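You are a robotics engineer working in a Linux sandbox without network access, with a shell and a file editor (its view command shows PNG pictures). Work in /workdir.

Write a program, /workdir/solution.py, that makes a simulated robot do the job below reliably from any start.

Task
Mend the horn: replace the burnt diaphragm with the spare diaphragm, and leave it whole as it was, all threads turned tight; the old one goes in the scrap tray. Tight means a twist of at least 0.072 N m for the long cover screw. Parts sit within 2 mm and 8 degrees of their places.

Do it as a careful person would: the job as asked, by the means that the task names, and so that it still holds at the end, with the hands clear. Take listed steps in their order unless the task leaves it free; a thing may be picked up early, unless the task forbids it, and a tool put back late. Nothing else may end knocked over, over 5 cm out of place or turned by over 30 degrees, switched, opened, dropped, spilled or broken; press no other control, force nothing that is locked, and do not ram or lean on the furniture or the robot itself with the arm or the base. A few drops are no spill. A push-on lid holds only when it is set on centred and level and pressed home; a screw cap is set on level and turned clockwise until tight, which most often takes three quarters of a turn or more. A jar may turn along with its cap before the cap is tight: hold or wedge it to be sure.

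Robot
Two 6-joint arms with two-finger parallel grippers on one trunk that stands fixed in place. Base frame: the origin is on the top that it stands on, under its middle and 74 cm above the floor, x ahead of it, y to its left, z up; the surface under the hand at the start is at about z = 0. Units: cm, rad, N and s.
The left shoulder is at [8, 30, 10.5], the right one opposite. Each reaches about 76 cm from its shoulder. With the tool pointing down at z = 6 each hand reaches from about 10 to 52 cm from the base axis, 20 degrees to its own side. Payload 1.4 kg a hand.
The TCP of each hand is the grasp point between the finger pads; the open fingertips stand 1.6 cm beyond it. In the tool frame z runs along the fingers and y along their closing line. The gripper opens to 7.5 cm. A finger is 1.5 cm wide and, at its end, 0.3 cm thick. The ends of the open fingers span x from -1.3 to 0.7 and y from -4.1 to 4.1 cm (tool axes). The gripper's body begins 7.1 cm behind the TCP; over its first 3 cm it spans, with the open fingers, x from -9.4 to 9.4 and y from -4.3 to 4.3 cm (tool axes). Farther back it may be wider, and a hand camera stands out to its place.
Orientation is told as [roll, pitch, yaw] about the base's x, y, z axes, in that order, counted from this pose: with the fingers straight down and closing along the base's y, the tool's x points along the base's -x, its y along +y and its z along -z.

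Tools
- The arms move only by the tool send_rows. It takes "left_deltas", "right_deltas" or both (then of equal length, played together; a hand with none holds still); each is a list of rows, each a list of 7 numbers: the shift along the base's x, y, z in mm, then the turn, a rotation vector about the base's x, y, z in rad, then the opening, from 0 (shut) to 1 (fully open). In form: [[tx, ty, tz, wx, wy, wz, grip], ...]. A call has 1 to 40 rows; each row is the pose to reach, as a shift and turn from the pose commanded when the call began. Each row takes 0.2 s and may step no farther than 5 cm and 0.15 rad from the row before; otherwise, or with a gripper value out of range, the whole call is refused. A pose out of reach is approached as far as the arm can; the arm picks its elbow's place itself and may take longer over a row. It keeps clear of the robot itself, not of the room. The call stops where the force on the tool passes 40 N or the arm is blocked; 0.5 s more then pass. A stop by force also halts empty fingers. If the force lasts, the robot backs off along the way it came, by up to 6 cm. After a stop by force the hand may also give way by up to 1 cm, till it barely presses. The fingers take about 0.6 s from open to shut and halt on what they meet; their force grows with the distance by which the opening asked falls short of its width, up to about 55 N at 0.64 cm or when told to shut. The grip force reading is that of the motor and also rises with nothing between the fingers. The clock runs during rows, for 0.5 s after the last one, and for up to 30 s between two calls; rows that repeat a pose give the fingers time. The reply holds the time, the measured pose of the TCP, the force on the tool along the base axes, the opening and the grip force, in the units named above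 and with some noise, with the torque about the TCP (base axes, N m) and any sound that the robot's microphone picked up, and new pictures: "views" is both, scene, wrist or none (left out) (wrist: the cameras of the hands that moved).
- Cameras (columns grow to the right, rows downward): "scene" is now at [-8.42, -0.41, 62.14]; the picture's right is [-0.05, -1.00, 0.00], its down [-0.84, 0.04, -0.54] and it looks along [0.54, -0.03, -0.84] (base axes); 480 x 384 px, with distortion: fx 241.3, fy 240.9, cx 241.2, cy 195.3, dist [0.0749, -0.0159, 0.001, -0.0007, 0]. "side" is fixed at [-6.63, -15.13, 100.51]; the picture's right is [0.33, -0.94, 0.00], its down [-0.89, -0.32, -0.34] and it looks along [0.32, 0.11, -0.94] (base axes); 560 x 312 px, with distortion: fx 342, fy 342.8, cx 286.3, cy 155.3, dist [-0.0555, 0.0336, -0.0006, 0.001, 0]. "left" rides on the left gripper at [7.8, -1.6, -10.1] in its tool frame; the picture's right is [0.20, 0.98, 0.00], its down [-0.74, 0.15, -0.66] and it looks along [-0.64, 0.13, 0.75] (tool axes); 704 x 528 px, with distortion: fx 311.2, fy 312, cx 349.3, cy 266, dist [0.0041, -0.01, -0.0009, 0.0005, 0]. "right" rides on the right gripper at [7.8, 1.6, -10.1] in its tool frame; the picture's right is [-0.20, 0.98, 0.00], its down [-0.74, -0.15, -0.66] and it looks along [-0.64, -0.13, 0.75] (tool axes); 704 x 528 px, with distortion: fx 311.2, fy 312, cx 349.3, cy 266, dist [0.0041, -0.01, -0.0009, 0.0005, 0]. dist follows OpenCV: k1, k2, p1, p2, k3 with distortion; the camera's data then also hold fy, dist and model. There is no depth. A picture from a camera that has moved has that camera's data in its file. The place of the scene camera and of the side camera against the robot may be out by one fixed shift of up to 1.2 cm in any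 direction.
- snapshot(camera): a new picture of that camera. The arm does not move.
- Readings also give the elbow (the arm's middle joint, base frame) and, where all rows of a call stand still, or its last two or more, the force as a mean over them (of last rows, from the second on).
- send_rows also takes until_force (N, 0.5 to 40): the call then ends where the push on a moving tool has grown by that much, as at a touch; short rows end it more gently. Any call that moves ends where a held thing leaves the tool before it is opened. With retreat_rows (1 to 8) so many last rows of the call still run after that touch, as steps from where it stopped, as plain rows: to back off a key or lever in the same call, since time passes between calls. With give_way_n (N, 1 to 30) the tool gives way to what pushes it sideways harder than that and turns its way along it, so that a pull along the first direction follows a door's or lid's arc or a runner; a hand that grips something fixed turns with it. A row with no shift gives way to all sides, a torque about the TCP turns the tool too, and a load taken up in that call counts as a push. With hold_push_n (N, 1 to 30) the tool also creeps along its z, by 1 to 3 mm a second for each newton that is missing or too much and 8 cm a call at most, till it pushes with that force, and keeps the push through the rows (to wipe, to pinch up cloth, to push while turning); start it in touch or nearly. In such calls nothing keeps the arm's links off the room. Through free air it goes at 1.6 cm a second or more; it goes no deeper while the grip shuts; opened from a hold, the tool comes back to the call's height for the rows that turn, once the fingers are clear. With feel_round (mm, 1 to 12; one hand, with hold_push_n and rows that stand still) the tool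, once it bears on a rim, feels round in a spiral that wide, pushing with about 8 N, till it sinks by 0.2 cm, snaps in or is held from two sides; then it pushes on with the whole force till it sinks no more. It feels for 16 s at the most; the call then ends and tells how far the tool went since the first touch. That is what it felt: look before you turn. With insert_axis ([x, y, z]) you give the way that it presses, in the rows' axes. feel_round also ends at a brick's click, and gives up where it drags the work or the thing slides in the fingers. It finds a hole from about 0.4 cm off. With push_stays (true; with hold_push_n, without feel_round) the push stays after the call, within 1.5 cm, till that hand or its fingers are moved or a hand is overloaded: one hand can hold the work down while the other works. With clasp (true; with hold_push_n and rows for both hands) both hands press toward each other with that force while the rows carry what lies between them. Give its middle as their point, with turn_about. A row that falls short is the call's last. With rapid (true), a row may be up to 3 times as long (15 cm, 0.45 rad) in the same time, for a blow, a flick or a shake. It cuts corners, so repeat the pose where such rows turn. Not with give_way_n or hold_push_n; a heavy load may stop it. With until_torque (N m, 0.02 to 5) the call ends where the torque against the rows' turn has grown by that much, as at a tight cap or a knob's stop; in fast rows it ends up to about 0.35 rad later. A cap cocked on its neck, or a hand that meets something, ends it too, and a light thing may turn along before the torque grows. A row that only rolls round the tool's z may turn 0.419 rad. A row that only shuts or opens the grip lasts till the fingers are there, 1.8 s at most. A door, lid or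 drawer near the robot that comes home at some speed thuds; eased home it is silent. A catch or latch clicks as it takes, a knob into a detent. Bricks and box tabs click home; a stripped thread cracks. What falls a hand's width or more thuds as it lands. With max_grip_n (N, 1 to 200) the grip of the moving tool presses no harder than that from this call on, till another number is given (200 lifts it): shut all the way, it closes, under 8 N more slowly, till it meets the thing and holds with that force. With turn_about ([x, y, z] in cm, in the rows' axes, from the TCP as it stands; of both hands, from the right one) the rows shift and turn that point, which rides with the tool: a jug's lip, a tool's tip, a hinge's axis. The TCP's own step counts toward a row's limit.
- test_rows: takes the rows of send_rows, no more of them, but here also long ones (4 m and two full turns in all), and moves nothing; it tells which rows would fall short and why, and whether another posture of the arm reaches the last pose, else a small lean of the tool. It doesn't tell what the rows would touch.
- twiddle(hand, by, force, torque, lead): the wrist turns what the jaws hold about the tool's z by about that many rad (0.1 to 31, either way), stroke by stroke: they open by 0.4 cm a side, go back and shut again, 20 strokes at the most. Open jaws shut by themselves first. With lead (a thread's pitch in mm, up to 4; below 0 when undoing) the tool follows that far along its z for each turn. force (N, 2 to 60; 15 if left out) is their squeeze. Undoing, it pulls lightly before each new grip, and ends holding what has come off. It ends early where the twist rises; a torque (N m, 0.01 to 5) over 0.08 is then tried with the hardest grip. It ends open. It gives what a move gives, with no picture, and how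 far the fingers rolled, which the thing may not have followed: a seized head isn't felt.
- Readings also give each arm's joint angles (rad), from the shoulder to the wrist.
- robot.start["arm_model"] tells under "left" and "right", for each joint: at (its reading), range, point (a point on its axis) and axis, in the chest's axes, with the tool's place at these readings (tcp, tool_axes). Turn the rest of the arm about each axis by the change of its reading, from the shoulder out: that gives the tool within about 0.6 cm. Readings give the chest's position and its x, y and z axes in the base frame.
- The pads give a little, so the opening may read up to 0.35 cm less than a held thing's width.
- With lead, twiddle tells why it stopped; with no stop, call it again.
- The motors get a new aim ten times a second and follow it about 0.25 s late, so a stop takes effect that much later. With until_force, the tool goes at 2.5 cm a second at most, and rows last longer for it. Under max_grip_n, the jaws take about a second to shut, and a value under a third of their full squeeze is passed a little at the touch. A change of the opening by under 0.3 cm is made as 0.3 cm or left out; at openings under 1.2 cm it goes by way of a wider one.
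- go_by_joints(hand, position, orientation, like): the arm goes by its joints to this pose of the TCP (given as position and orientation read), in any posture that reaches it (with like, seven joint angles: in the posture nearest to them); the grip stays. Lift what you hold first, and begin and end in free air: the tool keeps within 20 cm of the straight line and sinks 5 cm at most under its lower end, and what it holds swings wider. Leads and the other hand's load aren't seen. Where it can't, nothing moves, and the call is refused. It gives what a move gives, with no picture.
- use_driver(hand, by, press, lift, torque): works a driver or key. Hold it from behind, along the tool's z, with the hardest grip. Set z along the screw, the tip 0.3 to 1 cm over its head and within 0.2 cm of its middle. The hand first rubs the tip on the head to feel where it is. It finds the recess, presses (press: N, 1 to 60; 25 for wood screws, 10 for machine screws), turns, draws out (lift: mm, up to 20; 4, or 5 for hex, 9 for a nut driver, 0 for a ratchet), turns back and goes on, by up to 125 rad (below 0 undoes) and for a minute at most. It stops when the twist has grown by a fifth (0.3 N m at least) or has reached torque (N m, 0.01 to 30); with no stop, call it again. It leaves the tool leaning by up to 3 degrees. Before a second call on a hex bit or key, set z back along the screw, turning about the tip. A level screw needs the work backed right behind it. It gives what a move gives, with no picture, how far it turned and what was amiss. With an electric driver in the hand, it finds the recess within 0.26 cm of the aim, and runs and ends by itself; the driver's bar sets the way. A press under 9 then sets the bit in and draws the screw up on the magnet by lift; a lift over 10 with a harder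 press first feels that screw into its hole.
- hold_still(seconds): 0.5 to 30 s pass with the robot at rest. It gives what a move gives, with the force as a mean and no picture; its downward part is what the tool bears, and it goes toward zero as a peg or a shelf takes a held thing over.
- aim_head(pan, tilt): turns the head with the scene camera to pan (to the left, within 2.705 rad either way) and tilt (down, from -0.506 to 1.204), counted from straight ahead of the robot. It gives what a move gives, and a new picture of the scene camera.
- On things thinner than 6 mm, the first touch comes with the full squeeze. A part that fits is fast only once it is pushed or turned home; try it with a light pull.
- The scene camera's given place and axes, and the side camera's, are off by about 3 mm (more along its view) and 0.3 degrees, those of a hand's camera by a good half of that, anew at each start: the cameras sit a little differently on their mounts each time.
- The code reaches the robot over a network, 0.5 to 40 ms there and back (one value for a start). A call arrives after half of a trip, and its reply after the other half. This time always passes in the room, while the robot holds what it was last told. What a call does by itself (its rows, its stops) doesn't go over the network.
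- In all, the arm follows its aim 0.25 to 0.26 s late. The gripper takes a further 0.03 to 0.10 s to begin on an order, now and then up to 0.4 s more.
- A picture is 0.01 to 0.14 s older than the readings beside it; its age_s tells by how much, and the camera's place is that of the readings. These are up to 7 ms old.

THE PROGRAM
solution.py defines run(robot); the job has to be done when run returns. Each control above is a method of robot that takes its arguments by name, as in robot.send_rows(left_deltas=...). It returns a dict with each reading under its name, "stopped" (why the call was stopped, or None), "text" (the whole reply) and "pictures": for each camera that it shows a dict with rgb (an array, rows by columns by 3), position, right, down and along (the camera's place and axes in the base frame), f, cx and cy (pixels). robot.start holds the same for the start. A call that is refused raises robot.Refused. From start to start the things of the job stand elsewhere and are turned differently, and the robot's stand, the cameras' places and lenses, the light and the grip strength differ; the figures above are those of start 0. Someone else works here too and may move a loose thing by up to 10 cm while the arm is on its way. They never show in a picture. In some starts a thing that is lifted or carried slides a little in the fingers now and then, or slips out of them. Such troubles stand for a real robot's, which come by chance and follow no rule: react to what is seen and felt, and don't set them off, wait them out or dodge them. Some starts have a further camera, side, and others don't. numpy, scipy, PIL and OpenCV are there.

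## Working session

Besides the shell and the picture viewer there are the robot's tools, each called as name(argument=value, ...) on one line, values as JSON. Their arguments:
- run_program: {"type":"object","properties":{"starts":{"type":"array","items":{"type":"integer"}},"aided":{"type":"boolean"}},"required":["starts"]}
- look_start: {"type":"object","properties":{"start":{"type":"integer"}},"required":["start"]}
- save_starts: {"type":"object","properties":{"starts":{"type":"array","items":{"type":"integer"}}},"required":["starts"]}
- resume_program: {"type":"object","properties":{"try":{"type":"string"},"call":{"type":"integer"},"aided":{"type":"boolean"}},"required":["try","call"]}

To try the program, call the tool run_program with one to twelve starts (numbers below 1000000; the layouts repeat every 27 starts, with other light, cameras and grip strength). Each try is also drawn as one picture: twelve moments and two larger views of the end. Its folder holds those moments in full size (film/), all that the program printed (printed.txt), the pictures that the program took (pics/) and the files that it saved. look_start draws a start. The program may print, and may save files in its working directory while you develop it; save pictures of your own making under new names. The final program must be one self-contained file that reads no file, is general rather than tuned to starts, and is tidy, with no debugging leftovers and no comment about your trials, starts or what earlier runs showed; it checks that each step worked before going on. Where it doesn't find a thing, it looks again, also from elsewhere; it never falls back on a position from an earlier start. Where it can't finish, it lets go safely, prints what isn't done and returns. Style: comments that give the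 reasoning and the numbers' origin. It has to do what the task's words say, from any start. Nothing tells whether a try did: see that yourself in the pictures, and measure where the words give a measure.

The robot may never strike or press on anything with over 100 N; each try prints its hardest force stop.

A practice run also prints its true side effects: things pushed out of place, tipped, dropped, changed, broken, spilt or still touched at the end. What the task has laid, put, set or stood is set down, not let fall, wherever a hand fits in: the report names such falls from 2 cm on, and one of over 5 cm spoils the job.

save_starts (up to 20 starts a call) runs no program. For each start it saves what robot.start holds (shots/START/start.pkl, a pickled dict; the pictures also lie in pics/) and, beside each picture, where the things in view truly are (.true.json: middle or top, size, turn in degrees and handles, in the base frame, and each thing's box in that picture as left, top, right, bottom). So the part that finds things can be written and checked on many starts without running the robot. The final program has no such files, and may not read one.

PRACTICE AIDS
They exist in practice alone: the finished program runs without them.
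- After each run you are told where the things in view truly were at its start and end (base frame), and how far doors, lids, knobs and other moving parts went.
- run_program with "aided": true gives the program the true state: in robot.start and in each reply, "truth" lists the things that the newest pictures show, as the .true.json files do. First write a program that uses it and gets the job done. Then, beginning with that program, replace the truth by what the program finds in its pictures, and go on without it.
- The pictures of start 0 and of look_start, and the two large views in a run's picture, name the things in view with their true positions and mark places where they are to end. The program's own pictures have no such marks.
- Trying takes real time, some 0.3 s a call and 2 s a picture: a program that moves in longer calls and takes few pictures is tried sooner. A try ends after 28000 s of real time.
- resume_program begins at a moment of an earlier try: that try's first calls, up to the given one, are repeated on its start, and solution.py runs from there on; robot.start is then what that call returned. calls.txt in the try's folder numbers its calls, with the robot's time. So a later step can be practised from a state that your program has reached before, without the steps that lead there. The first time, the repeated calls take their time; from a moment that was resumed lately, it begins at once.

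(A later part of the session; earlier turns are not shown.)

run_program(starts=[334,335,336,337,338,339,340,341,342,343,344,345], aided=false)

```text
start 334: the program ran to its end; ended at 1106 s after 409 calls; force stops 0; side effects: none; picture: runs/093_start334/film.png
truly, at the start (base frame, cm): spare diaphragm middle [47.8, -8.3, 0.8], turned 86.0 degrees; blue driver cover middle [33.2, -15.0, 9.8], turned -90.0 degrees; long cover screw middle [36.9, -15.0, 9.0], turned -90.0 degrees; scrap top [33.8, 13.0, 0.4], turned -90.0 degrees; speaker horn middle [32.8, -15.0, 4.2], turned -90.0 degrees; cross screwdriver middle [45.6, -37.6, 10.1], turned 15.0 degrees; way bar (green end pushed in: it drives in; red: o middle [37.5, -39.2, 10.8], slid to -0.5 (shut -0.5, open 0.5); electric cross screwdriver middle [37.6, -39.7, 15.9], turned 15.0 degrees; tool block middle [41.7, -38.7, 3.5], turned 15.0 degrees; electric cross screwdriver shaft middle [37.6, -39.8, 5.5], turned to 0.1 degrees (shut 0.0, open 360.0); scrap tray middle [33.8, 13.0, 1.5], turned -90.0 degrees; pink packing pad middle [23.3, -33.0, 0.4], turned -90.0 degrees; leaflet middle [63.2, -15.0, 13.3], turned -90.0 degrees; spirit bottle middle [18.3, -43.0, 4.1], turned -91.0 degrees; screw block middle [21.8, 1.0, 1.3], turned -90.0 degrees
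truly, at the end (base frame, cm): spare diaphragm middle [17.8, -10.7, 0.8], turned -104.0 degrees; clamping ring middle [37.9, 26.2, 1.7], turned -36.0 degrees; blue driver cover middle [36.8, -0.5, 2.0], turned -75.0 degrees; burnt diaphragm middle [37.9, 26.2, 0.8], turned -36.0 degrees; scrap top [33.8, 13.0, 0.4], turned -90.0 degrees; electric cross screwdriver middle [37.6, -40.0, 15.9], turned 15.0 degrees; way bar (green end pushed in: it drives in; red: o middle [37.5, -39.4, 10.9], slid to -0.5 (shut -0.5, open 0.5); pink packing pad middle [23.3, -33.0, 0.4], turned -90.0 degrees; cross screwdriver middle [45.6, -37.6, 10.1], turned 15.0 degrees; electric cross screwdriver shaft middle [37.5, -39.8, 5.5], turned to 13625.1 degrees (shut 0.0, open 360.0); spirit bottle middle [18.3, -43.0, 4.1], turned -91.0 degrees; speaker horn middle [32.8, -15.0, 4.2], turned -90.0 degrees; tool block middle [41.7, -38.7, 3.5], turned 15.0 degrees; scrap tray middle [33.8, 13.0, 1.5], turned -90.0 degrees; screw block middle [21.8, 1.0, 1.3], turned -90.0 degrees
truly, parts that move: way bar (green end pushed in: it drives in; red: o slides from -5 (shut) to 5 (open) mm: -5 at the start, -5 to -5 on the way, -5 at the end; electric cross screwdriver shaft turns from 0 (shut) to 360 (open) degrees: 0.1 at the start, 0.1 to 13625.1 on the way, 13625.1 at the end
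Stopped: the burnt diaphragm is nowhere to be seen. Not done: lay the burnt diaphragm in the scrap tray; put in the spare diaphragm; put in the ring; put on the cover; set the driver to drive in; tighten the cover screws; put the driver back; set the horn straight; take the hands away

start 335: the program ran to its end; ended at 797 s after 501 calls; force stops 0; side effects: none; picture: runs/093_start335/film.png
truly, at the start (base frame, cm): spare diaphragm middle [20.1, -10.7, 1.6], turned -167.0 degrees; blue driver cover middle [33.2, 5.0, 9.8], turned -90.0 degrees; scrap top [33.8, 33.0, 0.4], turned -90.0 degrees; scrap tray middle [33.8, 33.0, 1.5], turned -90.0 degrees; way bar (green end pushed in: it drives in; red: o middle [40.6, -23.9, 10.8], slid to -0.5 (shut -0.5, open 0.5); electric cross screwdriver middle [40.6, -24.3, 15.9], turned -12.0 degrees; electric cross screwdriver shaft middle [40.5, -24.4, 5.5], turned to 0.1 degrees (shut 0.0, open 360.0); spirit bottle middle [18.3, -23.0, 4.1], turned -91.0 degrees; tool block middle [44.6, -25.3, 3.5], turned -12.0 degrees; cross screwdriver middle [48.6, -26.2, 10.1], turned -12.0 degrees; screw block middle [21.8, 21.0, 1.3], turned -90.0 degrees; leaflet middle [57.8, 13.8, 13.3], turned -83.0 degrees; speaker horn middle [32.8, 5.0, 4.2], turned -90.0 degrees; pink packing pad middle [17.5, -12.4, 0.4], turned -121.0 degrees
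truly, at the end (base frame, cm): spare diaphragm middle [32.8, 5.0, 8.6], turned -91.0 degrees; blue driver cover middle [33.2, 5.0, 9.8], turned -90.0 degrees; long cover screw middle [36.9, 5.0, 9.0], turned -66.0 degrees; long cover screw middle [30.7, 8.5, 9.0], turned -20.0 degrees; long cover screw middle [30.7, 1.4, 9.0], turned -109.0 degrees; burnt diaphragm middle [34.2, 33.2, 1.2], turned -23.0 degrees; scrap top [33.9, 33.0, 0.4], turned -90.0 degrees; electric cross screwdriver middle [40.6, -24.5, 15.9], turned -12.0 degrees; way bar (green end pushed in: it drives in; red: o middle [40.4, -25.0, 10.9], slid to 0.5 (shut -0.5, open 0.5); spirit bottle middle [18.3, -23.0, 4.1], turned -91.0 degrees; screw block middle [21.8, 21.0, 1.3], turned -90.0 degrees; electric cross screwdriver shaft middle [40.5, -24.5, 5.5], turned to 8106.2 degrees (shut 0.0, open 360.0); scrap tray middle [33.9, 33.0, 1.5], turned -90.0 degrees; cross screwdriver middle [48.6, -26.2, 10.1], turned -12.0 degrees; tool block middle [44.6, -25.3, 3.5], turned -12.0 degrees; pink packing pad middle [17.5, -12.4, 0.4], turned -121.0 degrees
truly, parts that move: way bar (green end pushed in: it drives in; red: o slides from -5 (shut) to 5 (open) mm: -5 at the start, -5 to 5 on the way, 5 at the end; electric cross screwdriver shaft turns from 0 (shut) to 360 (open) degrees: 0.1 at the start, 0.1 to 13910.1 on the way, 8106.2 at the end

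start 336: the program ran to its end; ended at 826 s after 345 calls; force stops 0; side effects: none; picture: runs/093_start336/film.png
truly, at the start (base frame, cm): spare diaphragm middle [15.5, 0.4, 0.8], turned 167.0 degrees; blue driver cover middle [33.2, 5.0, 9.8], turned -90.0 degrees; scrap top [33.8, 33.0, 0.4], turned -90.0 degrees; way bar (green end pushed in: it drives in; red: o middle [37.8, -27.3, 10.8], slid to -0.5 (shut -0.5, open 0.5); electric cross screwdriver middle [37.8, -27.7, 15.9], turned -16.0 degrees; scrap tray middle [33.8, 33.0, 1.5], turned -90.0 degrees; electric cross screwdriver shaft middle [37.6, -27.8, 5.5], turned to 0.1 degrees (shut 0.0, open 360.0); tool block middle [41.6, -29.2, 3.5], turned -19.0 degrees; cross screwdriver middle [45.4, -30.5, 10.1], turned -19.0 degrees; spirit bottle middle [18.3, -23.0, 4.1], turned -91.0 degrees; screw block middle [21.8, 21.0, 1.3], turned -90.0 degrees; speaker horn middle [32.8, 5.0, 4.2], turned -90.0 degrees; pink packing pad middle [23.3, -13.0, 0.4], turned -90.0 degrees; leaflet middle [56.9, 3.8, 13.3], turned -105.0 degrees
truly, at the end (base frame, cm): spare diaphragm middle [14.8, 1.2, 0.8], turned -111.0 degrees; clamping ring middle [32.3, 5.0, 9.6], turned -98.0 degrees; blue driver cover middle [34.8, 22.0, 2.0], turned -54.0 degrees; long cover screw middle [37.9, 24.1, 1.7], turned 93.0 degrees; long cover screw middle [30.8, 23.3, 1.7], turned 42.0 degrees; long cover screw middle [35.0, 17.6, 1.7], turned -158.0 degrees; burnt diaphragm middle [32.8, 5.0, 8.6], turned -90.0 degrees; scrap top [33.8, 33.0, 0.4], turned -90.0 degrees; electric cross screwdriver middle [37.8, -27.7, 15.9], turned -15.0 degrees; way bar (green end pushed in: it drives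 in; red: o middle [37.8, -27.3, 10.8], slid to -0.5 (shut -0.5, open 0.5); spirit bottle middle [18.3, -23.0, 4.1], turned -91.0 degrees; electric cross screwdriver shaft middle [37.6, -27.8, 5.5], turned to 14654.3 degrees (shut 0.0, open 360.0); cross screwdriver middle [45.4, -30.5, 10.1], turned -19.0 degrees; tool block middle [41.5, -29.2, 3.5], turned -19.0 degrees; screw block middle [21.8, 21.0, 1.3], turned -90.0 degrees; scrap tray middle [33.8, 33.0, 1.5], turned -90.0 degrees
truly, parts that move: way bar (green end pushed in: it drives in; red: o slides from -5 (shut) to 5 (open) mm: -5 at the start, -5 to -5 on the way, -5 at the end; electric cross screwdriver shaft turns from 0 (shut) to 360 (open) degrees: 0.1 at the start, 0.1 to 14654.3 on the way, 14654.3 at the end
the ring slipped out of the left hand; looking for it
Stopped: the ring can not be seen well. Not done: take out the ring; lay the burnt diaphragm in the scrap tray; put in the spare diaphragm; put in the ring; put on the cover; set the driver to drive in; tighten the cover screws; put the driver back; set the horn straight; take the hands away

start 337: the program ran to its end; ended at 792 s after 490 calls; force stops 0; side effects: none; picture: runs/093_start337/film.png
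truly, at the start (base frame, cm): spare diaphragm middle [44.2, 11.7, 0.8], turned -68.0 degrees; blue driver cover middle [33.2, 5.0, 9.8], turned -90.0 degrees; scrap top [33.8, 33.0, 0.4], turned -90.0 degrees; scrap tray middle [33.8, 33.0, 1.5], turned -90.0 degrees; way bar (green end pushed in: it drives in; red: o middle [37.5, -20.2, 10.8], slid to -0.5 (shut -0.5, open 0.5); electric cross screwdriver middle [37.3, -20.7, 15.9], turned -31.0 degrees; cross screwdriver middle [44.4, -25.0, 10.1], turned -31.0 degrees; electric cross screwdriver shaft middle [37.2, -20.7, 5.5], turned to 0.1 degrees (shut 0.0, open 360.0); spirit bottle middle [18.3, -23.0, 4.1], turned -91.0 degrees; tool block middle [40.8, -22.9, 3.5], turned -31.0 degrees; screw block middle [21.8, 21.0, 1.3], turned -90.0 degrees; speaker horn middle [32.8, 5.0, 4.2], turned -90.0 degrees; pink packing pad middle [23.3, -13.0, 0.4], turned -90.0 degrees; leaflet middle [60.5, 7.9, 13.3], turned -91.0 degrees
truly, at the end (base frame, cm): spare diaphragm middle [32.8, 5.0, 8.6], turned -90.0 degrees; blue driver cover middle [33.2, 5.0, 9.8], turned -91.0 degrees; long cover screw middle [36.9, 5.0, 9.0], turned -132.0 degrees; long cover screw middle [30.7, 8.5, 9.0], turned -77.0 degrees; long cover screw middle [30.7, 1.4, 9.0], turned -3.0 degrees; burnt diaphragm middle [33.7, 33.4, 1.2], turned -22.0 degrees; scrap top [33.8, 33.0, 0.4], turned -90.0 degrees; electric cross screwdriver middle [37.3, -20.5, 15.9], turned -30.0 degrees; way bar (green end pushed in: it drives in; red: o middle [37.0, -21.0, 10.9], slid to 0.5 (shut -0.5, open 0.5); spirit bottle middle [18.3, -23.0, 4.1], turned -91.0 degrees; cross screwdriver middle [44.4, -25.0, 10.1], turned -31.0 degrees; electric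 cross screwdriver shaft middle [37.2, -20.7, 5.5], turned to 8354.3 degrees (shut 0.0, open 360.0); screw block middle [21.8, 21.0, 1.3], turned -90.0 degrees; scrap tray middle [33.8, 33.0, 1.5], turned -90.0 degrees; tool block middle [40.8, -22.9, 3.5], turned -31.0 degrees; pink packing pad middle [23.3, -13.0, 0.4], turned -90.0 degrees
truly, parts that move: way bar (green end pushed in: it drives in; red: o slides from -5 (shut) to 5 (open) mm: -5 at the start, -5 to 5 on the way, 5 at the end; electric cross screwdriver shaft turns from 0 (shut) to 360 (open) degrees: 0.1 at the start, 0.1 to 14229.6 on the way, 8354.3 at the end

start 338: the program ran to its end; ended at 884 s after 561 calls; force stops 0; side effects: none; picture: runs/093_start338/film.png
truly, at the start (base frame, cm): spare diaphragm middle [34.8, -19.6, 0.8], turned 153.0 degrees; blue driver cover middle [33.2, -5.0, 9.8], turned -90.0 degrees; scrap top [33.8, 23.0, 0.4], turned -90.0 degrees; scrap tray middle [33.8, 23.0, 1.5], turned -90.0 degrees; way bar (green end pushed in: it drives in; red: o middle [38.9, -36.6, 10.8], slid to -0.5 (shut -0.5, open 0.5); electric cross screwdriver middle [38.7, -37.1, 15.9], turned -24.0 degrees; electric cross screwdriver shaft middle [38.6, -37.1, 5.5], turned to 0.1 degrees (shut 0.0, open 360.0); tool block middle [42.4, -38.9, 3.5], turned -24.0 degrees; pink packing pad middle [23.3, -23.0, 0.4], turned -90.0 degrees; cross screwdriver middle [46.2, -40.6, 10.1], turned -24.0 degrees; speaker horn middle [32.8, -5.0, 4.2], turned -90.0 degrees; spirit bottle middle [18.3, -33.0, 4.1], turned -91.0 degrees; screw block middle [21.8, 11.0, 1.3], turned -90.0 degrees; leaflet middle [58.5, -2.3, 13.3], turned -92.0 degrees
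truly, at the end (base frame, cm): spare diaphragm middle [32.8, -5.0, 8.6], turned -89.0 degrees; blue driver cover middle [33.2, -5.1, 9.8], turned -90.0 degrees; long cover screw middle [36.9, -5.0, 9.0], turned -131.0 degrees; long cover screw middle [30.7, -1.5, 9.0], turned -36.0 degrees; burnt diaphragm middle [33.8, 23.2, 1.2], turned -50.0 degrees; scrap top [33.8, 23.0, 0.4], turned -90.0 degrees; electric cross screwdriver middle [38.7, -37.3, 15.9], turned -24.0 degrees; way bar (green end pushed in: it drives in; red: o middle [38.4, -37.7, 10.8], slid to 0.5 (shut -0.5, open 0.5); spirit bottle middle [18.3, -33.0, 4.1], turned -91.0 degrees; electric cross screwdriver shaft middle [38.6, -37.2, 5.5], turned to 9087.1 degrees (shut 0.0, open 360.0); pink packing pad middle [23.3, -23.0, 0.4], turned -90.0 degrees; scrap tray middle [33.8, 23.0, 1.5], turned -90.0 degrees; cross screwdriver middle [46.2, -40.6, 10.1], turned -24.0 degrees; screw block middle [21.8, 11.0, 1.3], turned -90.0 degrees; tool block middle [42.4, -38.9, 3.5], turned -24.0 degrees; speaker horn middle [32.8, -5.0, 4.2], turned -90.0 degrees
truly, parts that move: way bar (green end pushed in: it drives in; red: o slides from -5 (shut) to 5 (open) mm: -5 at the start, -5 to 5 on the way, 5 at the end; electric cross screwdriver shaft turns from 0 (shut) to 360 (open) degrees: 0.1 at the start, 0.1 to 14971.3 on the way, 9087.1 at the end

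start 339: the program ran to its end; ended at 849 s after 531 calls; force stops 0; side effects: none; picture: runs/093_start339/film.png
truly, at the start (base frame, cm): spare diaphragm middle [37.9, -20.8, 0.8], turned -3.0 degrees; blue driver cover middle [33.2, -5.0, 9.8], turned -90.0 degrees; scrap top [33.8, 23.0, 0.4], turned -90.0 degrees; cross screwdriver middle [39.9, -33.5, 10.1], turned 7.0 degrees; scrap tray middle [33.8, 23.0, 1.5], turned -90.0 degrees; way bar (green end pushed in: it drives in; red: o middle [31.6, -34.2, 10.8], slid to -0.5 (shut -0.5, open 0.5); tool block middle [35.8, -34.2, 3.5], turned 7.0 degrees; electric cross screwdriver middle [31.7, -34.6, 15.9], turned 12.0 degrees; electric cross screwdriver shaft middle [31.6, -34.7, 5.5], turned to 0.1 degrees (shut 0.0, open 360.0); pink packing pad middle [23.3, -23.0, 0.4], turned -90.0 degrees; speaker horn middle [32.8, -5.0, 4.2], turned -90.0 degrees; leaflet middle [58.5, -14.3, 13.3], turned -87.0 degrees; spirit bottle middle [18.3, -33.0, 4.1], turned -91.0 degrees; screw block middle [21.8, 11.0, 1.3], turned -90.0 degrees
truly, at the end (base frame, cm): spare diaphragm middle [32.7, -5.0, 8.6], turned -90.0 degrees; blue driver cover middle [33.2, -5.0, 9.8], turned -90.0 degrees; long cover screw middle [36.9, -5.0, 9.0], turned 58.0 degrees; long cover screw middle [30.7, -1.5, 9.0], turned 171.0 degrees; long cover screw middle [30.7, -8.6, 9.0], turned -145.0 degrees; burnt diaphragm middle [34.0, 23.1, 1.2], turned -53.0 degrees; scrap top [33.8, 23.0, 0.4], turned -90.0 degrees; electric cross screwdriver middle [31.9, -34.9, 15.9], turned 11.0 degrees; way bar (green end pushed in: it drives in; red: o middle [31.9, -35.3, 10.8], slid to 0.5 (shut -0.5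, open 0.5); cross screwdriver middle [39.9, -33.5, 10.1], turned 7.0 degrees; electric cross screwdriver shaft middle [31.6, -34.7, 5.5], turned to 8214.7 degrees (shut 0.0, open 360.0); spirit bottle middle [18.3, -33.0, 4.1], turned -91.0 degrees; tool block middle [35.8, -34.2, 3.5], turned 7.0 degrees; pink packing pad middle [23.3, -23.0, 0.4], turned -90.0 degrees; scrap tray middle [33.8, 23.0, 1.5], turned -90.0 degrees; screw block middle [21.8, 11.0, 1.3], turned -90.0 degrees
truly, parts that move: way bar (green end pushed in: it drives in; red: o slides from -5 (shut) to 5 (open) mm: -5 at the start, -5 to 5 on the way, 5 at the end; electric cross screwdriver shaft turns from 0 (shut) to 360 (open) degrees: 0.1 at the start, 0.1 to 14092.3 on the way, 8214.7 at the end

start 340: the program ran to its end; ended at 837 s after 531 calls; force stops 0; side effects: none; picture: runs/093_start340/film.png
truly, at the start (base frame, cm): spare diaphragm middle [35.8, -28.8, 0.8], turned 104.0 degrees; blue driver cover middle [38.2, -10.0, 9.8], turned -90.0 degrees; scrap top [38.8, 18.0, 0.4], turned -90.0 degrees; scrap tray middle [38.8, 18.0, 1.5], turned -90.0 degrees; pink packing pad middle [28.3, -28.0, 0.4], turned -90.0 degrees; cross screwdriver middle [44.9, -45.7, 10.1], turned 10.0 degrees; way bar (green end pushed in: it drives in; red: o middle [36.6, -46.5, 10.8], slid to -0.5 (shut -0.5, open 0.5); electric cross screwdriver middle [36.7, -47.0, 15.9], turned 10.0 degrees; tool block middle [40.8, -46.4, 3.5], turned 10.0 degrees; electric cross screwdriver shaft middle [36.7, -47.1, 5.5], turned to 0.1 degrees (shut 0.0, open 360.0); spirit bottle middle [23.3, -38.0, 4.1], turned -91.0 degrees; speaker horn middle [37.8, -10.0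, 4.2], turned -90.0 degrees; screw block middle [26.8, 6.0, 1.3], turned -90.0 degrees; leaflet middle [65.6, -8.9, 13.3], turned -97.0 degrees
truly, at the end (base frame, cm): spare diaphragm middle [37.7, -10.0, 8.6], turned -91.0 degrees; blue driver cover middle [38.1, -10.0, 9.8], turned -91.0 degrees; long cover screw middle [41.8, -10.1, 9.0], turned -13.0 degrees; long cover screw middle [35.7, -6.4, 9.0], turned 60.0 degrees; long cover screw middle [35.6, -13.5, 9.0], turned 93.0 degrees; burnt diaphragm middle [39.3, 17.8, 1.2], turned -57.0 degrees; scrap top [38.8, 18.0, 0.4], turned -90.0 degrees; electric cross screwdriver middle [36.4, -46.9, 15.9], turned 10.0 degrees; spirit bottle middle [23.3, -38.0, 4.1], turned -91.0 degrees; way bar (green end pushed in: it drives in; red: o middle [36.6, -47.5, 10.9], slid to 0.5 (shut -0.5, open 0.5); pink packing pad middle [28.3, -28.0, 0.4], turned -90.0 degrees; cross screwdriver middle [44.9, -45.7, 10.1], turned 10.0 degrees; electric cross screwdriver shaft middle [36.6, -47.1, 5.5], turned to 8628.3 degrees (shut 0.0, open 360.0); scrap tray middle [38.8, 18.0, 1.5], turned -90.0 degrees; tool block middle [40.9, -46.4, 3.5], turned 10.0 degrees; speaker horn middle [37.7, -10.0, 4.2], turned -91.0 degrees
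truly, parts that move: way bar (green end pushed in: it drives in; red: o slides from -5 (shut) to 5 (open) mm: -5 at the start, -5 to 5 on the way, 5 at the end; electric cross screwdriver shaft turns from 0 (shut) to 360 (open) degrees: 0.1 at the start, 0.1 to 14641.2 on the way, 8628.3 at the end

start 341: the program ran to its end; ended at 808 s after 522 calls; force stops 0; side effects: none; picture: runs/093_start341/film.png
truly, at the start (base frame, cm): spare diaphragm middle [37.7, -33.1, 0.8], turned 106.0 degrees; blue driver cover middle [33.2, -15.0, 9.8], turned -90.0 degrees; scrap top [33.8, 13.0, 0.4], turned -90.0 degrees; cross screwdriver middle [42.2, -44.4, 10.1], turned 18.0 degrees; way bar (green end pushed in: it drives in; red: o middle [34.1, -46.4, 10.8], slid to -0.5 (shut -0.5, open 0.5); speaker horn middle [32.8, -15.0, 4.2], turned -90.0 degrees; tool block middle [38.3, -45.7, 3.5], turned 18.0 degrees; electric cross screwdriver middle [34.3, -46.9, 15.9], turned 18.0 degrees; electric cross screwdriver shaft middle [34.3, -46.9, 5.5], turned to 0.1 degrees (shut 0.0, open 360.0); pink packing pad middle [23.3, -33.0, 0.4], turned -90.0 degrees; scrap tray middle [33.8, 13.0, 1.5], turned -90.0 degrees; leaflet middle [62.2, -20.2, 13.3], turned -89.0 degrees; screw block middle [21.8, 1.0, 1.3], turned -90.0 degrees
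truly, at the end (base frame, cm): spare diaphragm middle [32.7, -15.0, 8.6], turned -90.0 degrees; blue driver cover middle [33.2, -15.0, 9.8], turned -90.0 degrees; long cover screw middle [36.8, -15.0, 9.0], turned -145.0 degrees; long cover screw middle [30.7, -11.5, 9.0], turned -86.0 degrees; burnt diaphragm middle [34.0, 13.1, 1.2], turned -61.0 degrees; scrap top [34.0, 12.9, 0.4], turned -90.0 degrees; electric cross screwdriver middle [34.2, -47.3, 15.9], turned 19.0 degrees; way bar (green end pushed in: it drives in; red: o middle [34.4, -47.6, 10.8], slid to 0.5 (shut -0.5, open 0.5); pink packing pad middle [23.3, -33.0, 0.4], turned -90.0 degrees; spirit bottle middle [18.3, -43.0, 4.1], turned -91.0 degrees; cross screwdriver middle [42.2, -44.4, 10.1], turned 18.0 degrees; electric cross screwdriver shaft middle [34.2, -47.0, 5.5], turned to 8781.3 degrees (shut 0.0, open 360.0); speaker horn middle [32.7, -15.0, 4.2], turned -90.0 degrees; tool block middle [38.3, -45.7, 3.5], turned 18.0 degrees; scrap tray middle [34.0, 12.9, 1.5], turned -90.0 degrees; screw block middle [21.8, 1.0, 1.3], turned -90.0 degrees
truly, parts that move: way bar (green end pushed in: it drives in; red: o slides from -5 (shut) to 5 (open) mm: -5 at the start, -5 to 5 on the way, 5 at the end; electric cross screwdriver shaft turns from 0 (shut) to 360 (open) degrees: 0.1 at the start, 0.1 to 14668.5 on the way, 8781.3 at the end

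start 342: the program ran to its end; ended at 841 s after 588 calls; force stops 0; side effects: none; picture: runs/093_start342/film.png
truly, at the start (base frame, cm): spare diaphragm middle [16.3, -18.8, 1.6], turned -102.0 degrees; blue driver cover middle [33.2, -5.0, 9.8], turned -90.0 degrees; scrap top [33.8, 23.0, 0.4], turned -90.0 degrees; scrap tray middle [33.8, 23.0, 1.5], turned -90.0 degrees; way bar (green end pushed in: it drives in; red: o middle [39.7, -37.6, 10.8], slid to -0.5 (shut -0.5, open 0.5); electric cross screwdriver middle [39.5, -38.0, 15.9], turned -22.0 degrees; electric cross screwdriver shaft middle [39.4, -38.1, 5.5], turned to 0.1 degrees (shut 0.0, open 360.0); speaker horn middle [32.8, -5.0, 4.2], turned -90.0 degrees; tool block middle [43.3, -39.7, 3.5], turned -22.0 degrees; cross screwdriver middle [47.2, -41.2, 10.1], turned -22.0 degrees; spirit bottle middle [18.3, -33.0, 4.1], turned -91.0 degrees; pink packing pad middle [14.8, -15.7, 0.4], turned -113.0 degrees; screw block middle [21.8, 11.0, 1.3], turned -90.0 degrees; leaflet middle [57.8, 2.1, 13.3], turned -82.0 degrees
truly, at the end (base frame, cm): spare diaphragm middle [32.7, -5.0, 8.6], turned -90.0 degrees; blue driver cover middle [33.2, -5.0, 9.8], turned -90.0 degrees; long cover screw middle [36.8, -5.1, 9.0], turned 90.0 degrees; long cover screw middle [30.7, -1.5, 9.0], turned -91.0 degrees; burnt diaphragm middle [34.0, 23.0, 1.2], turned -49.0 degrees; scrap top [33.9, 23.0, 0.4], turned -90.0 degrees; electric cross screwdriver middle [39.6, -38.2, 15.9], turned -22.0 degrees; way bar (green end pushed in: it drives in; red: o middle [39.3, -38.6, 10.8], slid to 0.5 (shut -0.5, open 0.5); spirit bottle middle [18.3, -33.0, 4.1], turned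 -91.0 degrees; scrap tray middle [33.9, 23.0, 1.5], turned -90.0 degrees; electric cross screwdriver shaft middle [39.4, -38.1, 5.5], turned to 8290.0 degrees (shut 0.0, open 360.0); cross screwdriver middle [47.1, -41.2, 10.1], turned -22.0 degrees; screw block middle [21.8, 11.0, 1.3], turned -90.0 degrees; pink packing pad middle [14.8, -15.7, 0.4], turned -113.0 degrees; tool block middle [43.3, -39.7, 3.5], turned -22.0 degrees; speaker horn middle [32.7, -5.0, 4.2], turned -90.0 degrees
truly, parts that move: way bar (green end pushed in: it drives in; red: o slides from -5 (shut) to 5 (open) mm: -5 at the start, -5 to 5 on the way, 5 at the end; electric cross screwdriver shaft turns from 0 (shut) to 360 (open) degrees: 0.1 at the start, 0.1 to 14200.2 on the way, 8290 at the end

start 343: the program ran to its end; ended at 916 s after 640 calls; force stops 0; side effects: none; picture: runs/093_start343/film.png
truly, at the start (base frame, cm): spare diaphragm middle [17.8, -15.3, 0.8], turned 49.0 degrees; blue driver cover middle [38.2, -10.0, 9.8], turned -90.0 degrees; scrap top [38.8, 18.0, 0.4], turned -90.0 degrees; scrap tray middle [38.8, 18.0, 1.5], turned -90.0 degrees; pink packing pad middle [28.3, -28.0, 0.4], turned -90.0 degrees; way bar (green end pushed in: it drives in; red: o middle [39.3, -46.9, 10.8], slid to -0.5 (shut -0.5, open 0.5); cross screwdriver middle [47.5, -45.6, 10.1], turned 13.0 degrees; electric cross screwdriver middle [39.5, -47.3, 15.9], turned 13.0 degrees; electric cross screwdriver shaft middle [39.4, -47.4, 5.5], turned to 0.1 degrees (shut 0.0, open 360.0); tool block middle [43.5, -46.5, 3.5], turned 13.0 degrees; spirit bottle middle [23.3, -38.0, 4.1], turned -91.0 degrees; speaker horn middle [37.8,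 -10.0, 4.2], turned -90.0 degrees; screw block middle [26.8, 6.0, 1.3], turned -90.0 degrees; leaflet middle [60.5, -3.6, 13.3], turned -83.0 degrees
truly, at the end (base frame, cm): spare diaphragm middle [37.4, -10.0, 8.6], turned -92.0 degrees; blue driver cover middle [37.8, -10.1, 9.8], turned -93.0 degrees; long cover screw middle [41.5, -10.2, 9.0], turned 161.0 degrees; long cover screw middle [35.6, -6.4, 9.0], turned -139.0 degrees; long cover screw middle [35.2, -13.4, 9.0], turned -11.0 degrees; burnt diaphragm middle [39.2, 17.8, 1.2], turned -58.0 degrees; scrap top [38.8, 18.0, 0.4], turned -90.0 degrees; spirit bottle middle [23.3, -38.0, 4.1], turned -91.0 degrees; electric cross screwdriver middle [39.4, -47.7, 15.9], turned 13.0 degrees; pink packing pad middle [28.3, -28.0, 0.4], turned -90.0 degrees; way bar (green end pushed in: it drives in; red: o middle [39.5, -48.1, 10.8], slid to 0.5 (shut -0.5, open 0.5); scrap tray middle [38.8, 18.0, 1.5], turned -90.0 degrees; cross screwdriver middle [47.5, -45.6, 10.1], turned 13.0 degrees; electric cross screwdriver shaft middle [39.4, -47.5, 5.5], turned to 7918.1 degrees (shut 0.0, open 360.0); speaker horn middle [37.4, -10.0, 4.2], turned -93.0 degrees; screw block middle [26.8, 6.0, 1.3], turned -90.0 degrees
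truly, parts that move: way bar (green end pushed in: it drives in; red: o slides from -5 (shut) to 5 (open) mm: -5 at the start, -5 to 5 on the way, 5 at the end; electric cross screwdriver shaft turns from 0 (shut) to 360 (open) degrees: 0.1 at the start, 0.1 to 13815 on the way, 7918.1 at the end

start 344: the program ran to its end; ended at 961 s after 636 calls; force stops 0; side effects: none; picture: runs/093_start344/film.png
truly, at the start (base frame, cm): spare diaphragm middle [28.4, -26.1, 1.6], turned -121.0 degrees; blue driver cover middle [28.2, -10.0, 9.8], turned -90.0 degrees; scrap top [28.8, 18.0, 0.4], turned -90.0 degrees; way bar (green end pushed in: it drives in; red: o middle [32.8, -41.6, 10.8], slid to -0.5 (shut -0.5, open 0.5); electric cross screwdriver middle [32.6, -42.0, 15.9], turned -29.0 degrees; pink packing pad middle [29.7, -28.4, 0.4], turned -117.0 degrees; electric cross screwdriver shaft middle [32.5, -42.0, 5.5], turned to 0.1 degrees (shut 0.0, open 360.0); cross screwdriver middle [39.8, -46.2, 10.1], turned -29.0 degrees; tool block middle [36.2, -44.1, 3.5], turned -29.0 degrees; scrap tray middle [28.8, 18.0, 1.5], turned -90.0 degrees; speaker horn middle [27.8, -10.0, 4.2], turned -90.0 degrees; leaflet middle [52.2, -7.2, 13.3], turned -81.0 degrees; spirit bottle middle [13.3, -38.0, 4.1], turned -91.0 degrees; screw block middle [16.8, 6.0, 1.3], turned -90.0 degrees
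truly, at the end (base frame, cm): spare diaphragm middle [27.6, -10.1, 8.6], turned -91.0 degrees; blue driver cover middle [28.0, -10.1, 9.8], turned -92.0 degrees; long cover screw middle [31.7, -10.2, 9.0], turned 147.0 degrees; long cover screw middle [25.6, -6.5, 9.0], turned 76.0 degrees; burnt diaphragm middle [29.1, 17.9, 1.2], turned -57.0 degrees; scrap top [29.0, 17.9, 0.4], turned -90.0 degrees; electric cross screwdriver middle [32.4, -42.2, 15.9], turned -29.0 degrees; way bar (green end pushed in: it drives in; red: o middle [32.2, -42.6, 10.8], slid to 0.5 (shut -0.5, open 0.5); electric cross screwdriver shaft middle [32.5, -42.1, 5.5], turned to 8838.3 degrees (shut 0.0, open 360.0); spirit bottle middle [13.3, -38.0, 4.1], turned -91.0 degrees; pink packing pad middle [29.7, -28.4, 0.4], turned -117.0 degrees; cross screwdriver middle [39.8, -46.2, 10.1], turned -29.0 degrees; tool block middle [36.2, -44.2, 3.5], turned -29.0 degrees; scrap tray middle [29.0, 17.9, 1.5], turned -90.0 degrees; speaker horn middle [27.6, -10.1, 4.2], turned -91.0 degrees; screw block middle [16.8, 6.0, 1.3], turned -90.0 degrees
truly, parts that move: way bar (green end pushed in: it drives in; red: o slides from -5 (shut) to 5 (open) mm: -5 at the start, -5 to 5 on the way, 5 at the end; electric cross screwdriver shaft turns from 0 (shut) to 360 (open) degrees: 0.1 at the start, 0.1 to 14722.1 on the way, 8838.3 at the end

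start 345: the program ran to its end; ended at 750 s after 473 calls; force stops 0; side effects: none; picture: runs/093_start345/film.png
truly, at the start (base frame, cm): spare diaphragm middle [19.5, -12.7, 0.8], turned -147.0 degrees; blue driver cover middle [38.2, -10.0, 9.8], turned -90.0 degrees; long cover screw middle [41.9, -10.0, 9.0], turned -90.0 degrees; long cover screw middle [35.8, -13.6, 9.0], turned -90.0 degrees; scrap top [38.8, 18.0, 0.4], turned -90.0 degrees; way bar (green end pushed in: it drives in; red: o middle [41.7, -33.0, 10.8], slid to -0.5 (shut -0.5, open 0.5); electric cross screwdriver middle [41.6, -33.4, 15.9], turned -20.0 degrees; electric cross screwdriver shaft middle [41.5, -33.5, 5.5], turned to 0.1 degrees (shut 0.0, open 360.0); speaker horn middle [37.8, -10.0, 4.2], turned -90.0 degrees; scrap tray middle [38.8, 18.0, 1.5], turned -90.0 degrees; tool block middle [45.4, -34.9, 3.5], turned -20.0 degrees; pink packing pad middle [28.3, -28.0, 0.4], turned -90.0 degrees; cross screwdriver middle [49.3, -36.3, 10.1], turned -20.0 degrees; spirit bottle middle [23.3, -38.0, 4.1], turned -91.0 degrees; screw block middle [26.8, 6.0, 1.3], turned -90.0 degrees; leaflet middle [68.2, -10.0, 13.3], turned -90.0 degrees
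truly, at the end (base frame, cm): spare diaphragm middle [37.7, -10.0, 8.6], turned -90.0 degrees; blue driver cover middle [38.2, -10.0, 9.8], turned -91.0 degrees; long cover screw middle [41.9, -10.0, 9.0], turned 115.0 degrees; long cover screw middle [35.7, -6.5, 9.0], turned 21.0 degrees; long cover screw middle [35.7, -13.6, 9.0], turned -142.0 degrees; burnt diaphragm middle [39.2, 17.8, 1.2], turned -58.0 degrees; scrap top [38.9, 18.0, 0.4], turned -90.0 degrees; electric cross screwdriver middle [41.7, -33.8, 15.9], turned -19.0 degrees; way bar (green end pushed in: it drives in; red: o middle [41.4, -34.1, 10.8], slid to 0.5 (shut -0.5, open 0.5); spirit bottle middle [23.3, -38.0, 4.1], turned -91.0 degrees; pink packing pad middle [28.3, -28.0, 0.4], turned -90.0 degrees; electric cross screwdriver shaft middle [41.5, -33.5, 5.5], turned to 8076.0 degrees (shut 0.0, open 360.0); cross screwdriver middle [49.3, -36.3, 10.1], turned -20.0 degrees; scrap tray middle [38.9, 18.0, 1.5], turned -90.0 degrees; tool block middle [45.4, -35.0, 3.5], turned -20.0 degrees; speaker horn middle [37.8, -10.0, 4.2], turned -90.0 degrees
truly, parts that move: way bar (green end pushed in: it drives in; red: o slides from -5 (shut) to 5 (open) mm: -5 at the start, -5 to 5 on the way, 5 at the end; electric cross screwdriver shaft turns from 0 (shut) to 360 (open) degrees: 0.1 at the start, 0.1 to 14048.6 on the way, 8076 at the end
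```

View /workdir/runs/093_start334/film.png

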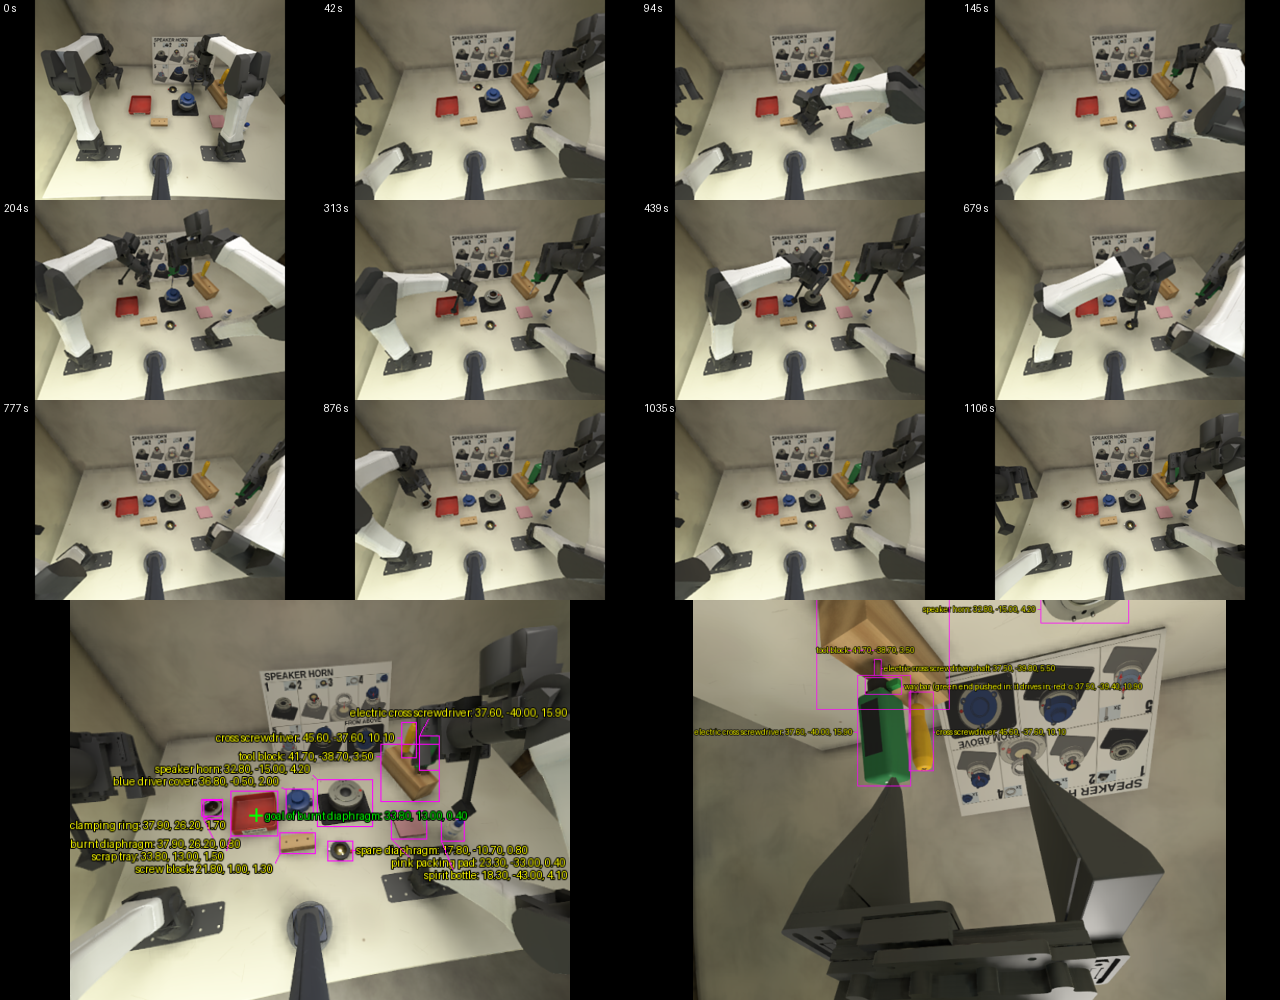

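```bash
cd /workdir && ls runs/093_start334 && ls runs/093_start334/pics | wc -l && cat src/d_models.py && cat dev/mk.sh && ls dev
```

```text
calls.txt
film
film.png
pics
printed.txt
solution.py
238


# ---------------------------------------------------------------- models
# Sizes were measured from pictures taken all round each thing.

# The horn: origin on the table under its axis, x toward the far screw, red dot toward -y.
PLATE = 7.8
BOLTS = [4.1 * np.array([np.cos(a), np.sin(a)]) for a in np.radians([0, 120, -120])]
HORN = [Box('black', 6, 8, (0, .4), trim=1, step=.5),
        Drum('black', 4.8, (0, 1.6), edges=''), Drum('black', 3., (0, 4.8), edges=''),
        Drum('steel', 5., (4.8, 5.4)), Drum('black', 5.2, (5.4, 7)), Drum('steel', 5., (7, PLATE)),
        Drum('steel', 3.45, (PLATE, PLATE + .35), bore=2.94, edges=''),
        Drum('red', .36, (PLATE, PLATE + .01), (0, -4.46), edges='t', step=.15),
        Drum('black', 1.76, (PLATE, PLATE + .01), edges='t'),
        *[Drum('black', .23, (PLATE, PLATE + .01), at, edges='t') for at in BOLTS]]

# The horn's parts, each with its origin in the middle of its underside.
LUG = 2.49
SHELL = [Drum('blue', 3.955, (0, 2.41)), Drum('blue', 1.945, (2.2, 3.75), edges='s'),
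         Drum('blue', 1.795, (3, 4), edges='t'), *[Drum('blue', .725, (0, LUG), at) for at in BOLTS]]
COVER = [*SHELL, *[Drum('chrome', .45, (LUG, 3.3), at, edges='') for at in BOLTS]]
SCREW_HEAD = [Drum('bright', .45, (0, .3), step=.05), Drum('bright', .36, (.3, .4), edges='t', step=.05)]
RING = [Drum('bright', 2.8, (-.03, .87), bore=2.08, edges='tbsij', step=.2)]
FRAME = [Drum('black', 2.8, (.03, 1.17), bore=1.83, step=.2), Drum('black', 2., (1, 1.33), bore=1.83, edges='i'),
         Box('red', .43, (-3.5, -2.6), (.03, .84), step=.12), Box('bright', .43, (2.6, 3.5), (.03, .84), step=.12)]
SPARE = [*FRAME, Drum('gold', 1.63, (0, 1.04), edges='')]
BURNT = [*FRAME, Drum('black', 1.83, (0, 1.04), edges='')]

# The driver: origin at its tip, z up the shaft, the way bar's green end toward +y.
BAR = 10.25
DRIVER = [Box('green', 2.09, 2.09, (11.22, 22), fillet=.6), Box('black', 2.11, 1.3, (12.66, 19.09), step=.2),
          Drum('black', 1.43, (9.6, 11.22), edges='s', step=.15), Drum('black', 1., (8.6, 9.6), edges=''),
          Box('green', .4, (0, 3), (BAR - .5, BAR + .5), step=0), Box('red', .4, (-3, 0), (BAR - .5, BAR + .5), step=0),
          Rod(.3, (2.3, 8.6)), Rod(.27, (.5, 2.3))]

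# The other things, each with its origin on the table under its middle. The tool block lies along x
# and has the plain screwdriver in its far hole; STAND is the place of the driver's tip in it.
STAND = np.array([-4.15, 0, .6])
BLOCK = [Box('wood', 9.5, 3.5, (0, 7), step=.5), Drum('chrome', .3, (7, 10), (4.15, 0), edges=''),
         Drum('yellow', 1.5, (10, 19.6), (4.15, 0), edges='')]
TRAY = [Box('red', 6.2, 6.2, (0, .4), step=0),
        *[Box('red', x, y, (0, 3), trim=.5, step=.5) for wall in ((-6.5, -6.2), (6.2, 6.5))
          for x, y in ((wall, 6.5), (6.5, wall))]]
SCREW_BLOCK = [Box('wood', 2, 4.8, (0, 2.6))]
PAD = [Box('pink', 4, 4, (0, .8))]
BOTTLE = [Drum('bright', 1.7, (0, 6), edges='s'), Drum('blue', .95, (6.4, 8.2))]

MODELS = {'horn': HORN, 'cover': COVER, 'ring': RING, 'burnt diaphragm': BURNT, 'spare diaphragm': SPARE,
          'driver': DRIVER, 'tool block': BLOCK, 'scrap tray': TRAY, 'pad': PAD,
          'screw block': SCREW_BLOCK, 'bottle': BOTTLE}

# How a thing is picked out where its place isn't known: the colour of a patch on it, the patch's
# middle in the thing's axes, its area in cm2, and the turns in degrees from which a fit is tried.
SIGNS = {
    'horn': ('blue', (0, 0, 10), (20, 110), (-30, 0, 30)),
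    'tool block': ('wood', (0, 0, 5), (50, 400), (-60, -40, -20, 0, 20, 40, 60)),
    'scrap tray': ('red', (0, 0, 1.5), (50, 260), (-30, 0, 30)),
    'screw block': ('wood', (0, 0, 1.5), (20, 80), (-60, -30, 0, 30, 60, 90)),
    'pad': ('pink', (0, 0, .6), (20, 90), (-30, 0, 30)),
    'bottle': ('blue', (0, 0, 7.5), (1.5, 9), (0,)),
    'cover': ('blue', (0, 0, 2), (20, 110), (-40, 0, 40))}

# The robot's own fixed parts: the post of the head with its flange, and the foot of each arm with
# the space over its mounting plate that the robot keeps the hands out of (mapped with test_rows).
FIXTURES = [Drum('black', 3.5, (0, 70)), Drum('black', 6, (0, 2)),
            *[Drum('black', 5.5, (0, 15), (6, y)) for y in (30, -30)],
            *[Box('black', (1, 9.5), (y - 9.7, y + 9.7), (0, 4.8)) for y in (30, -30)]]
# usage: mk.sh [args of main]
cat > /workdir/solution.py <<EE
import sys; sys.path.insert(0,'/workdir/dev')
import harness
def run(robot):
    harness.main(robot,$1)
EE
__pycache__
askew.py
base.py
build.py
c3.sh
cal0.pkl
cam.py
drift.py
dry.py
dry2.py
dryall.sh
e1.py
e2.py
e3.py
e4.py
ed.py
ex.py
exj.py
exp_c2.py
exp_c3.py
exp_cov.py
exp_drop.py
exp_giveup.py
exp_look.py
exp_loop.py
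exp_loop2.py
exp_loop3.py
exp_pin.py
exp_rel.py
exp_rel2.py
exp_ring.py
exp_seat.py
exp_slip.py
exp_swing.py
fing.py
finger0.pkl
fit.py
harness.py
heads.py
hov.py
kin.py
l3.py
lastp.py
lb.sh
lg.sh
lib.py
loops.py
lugs.py
mk.sh
mont.py
o1.txt
o2.txt
py.sh
raw.py
relstat.py
relstat2.py
rg.py
rg2.py
rg3.py
rg4.py
rg_ref.pkl
scr.py
sd.py
seatstat.py
sh.py
shaft.py
steps.py
t1.py
t10.py
t100.py
t101.py
t102.py
t103.py
t11.py
t12.py
t13.py
t14.py
t15.py
t16.py
t17.py
t18.py
t19.py
t2.py
t20.py
t21.py
t22.py
t23.py
t24.py
t25.py
t3.py
t30.py
t31.py
t32.py
t33.py
t34.py
t35.py
t36.py
t37.py
t4.py
t40.py
t41.py
t5.py
t50.py
t51.py
t52.py
t53.py
t6.py
t60.py
t61.py
t62.py
t7.py
t70.py
t8.py
t80.py
t81.py
t9.py
t90.py
t91.py
tickets
tight.py
trials.py
ts.py
tt.py
uv.py
```

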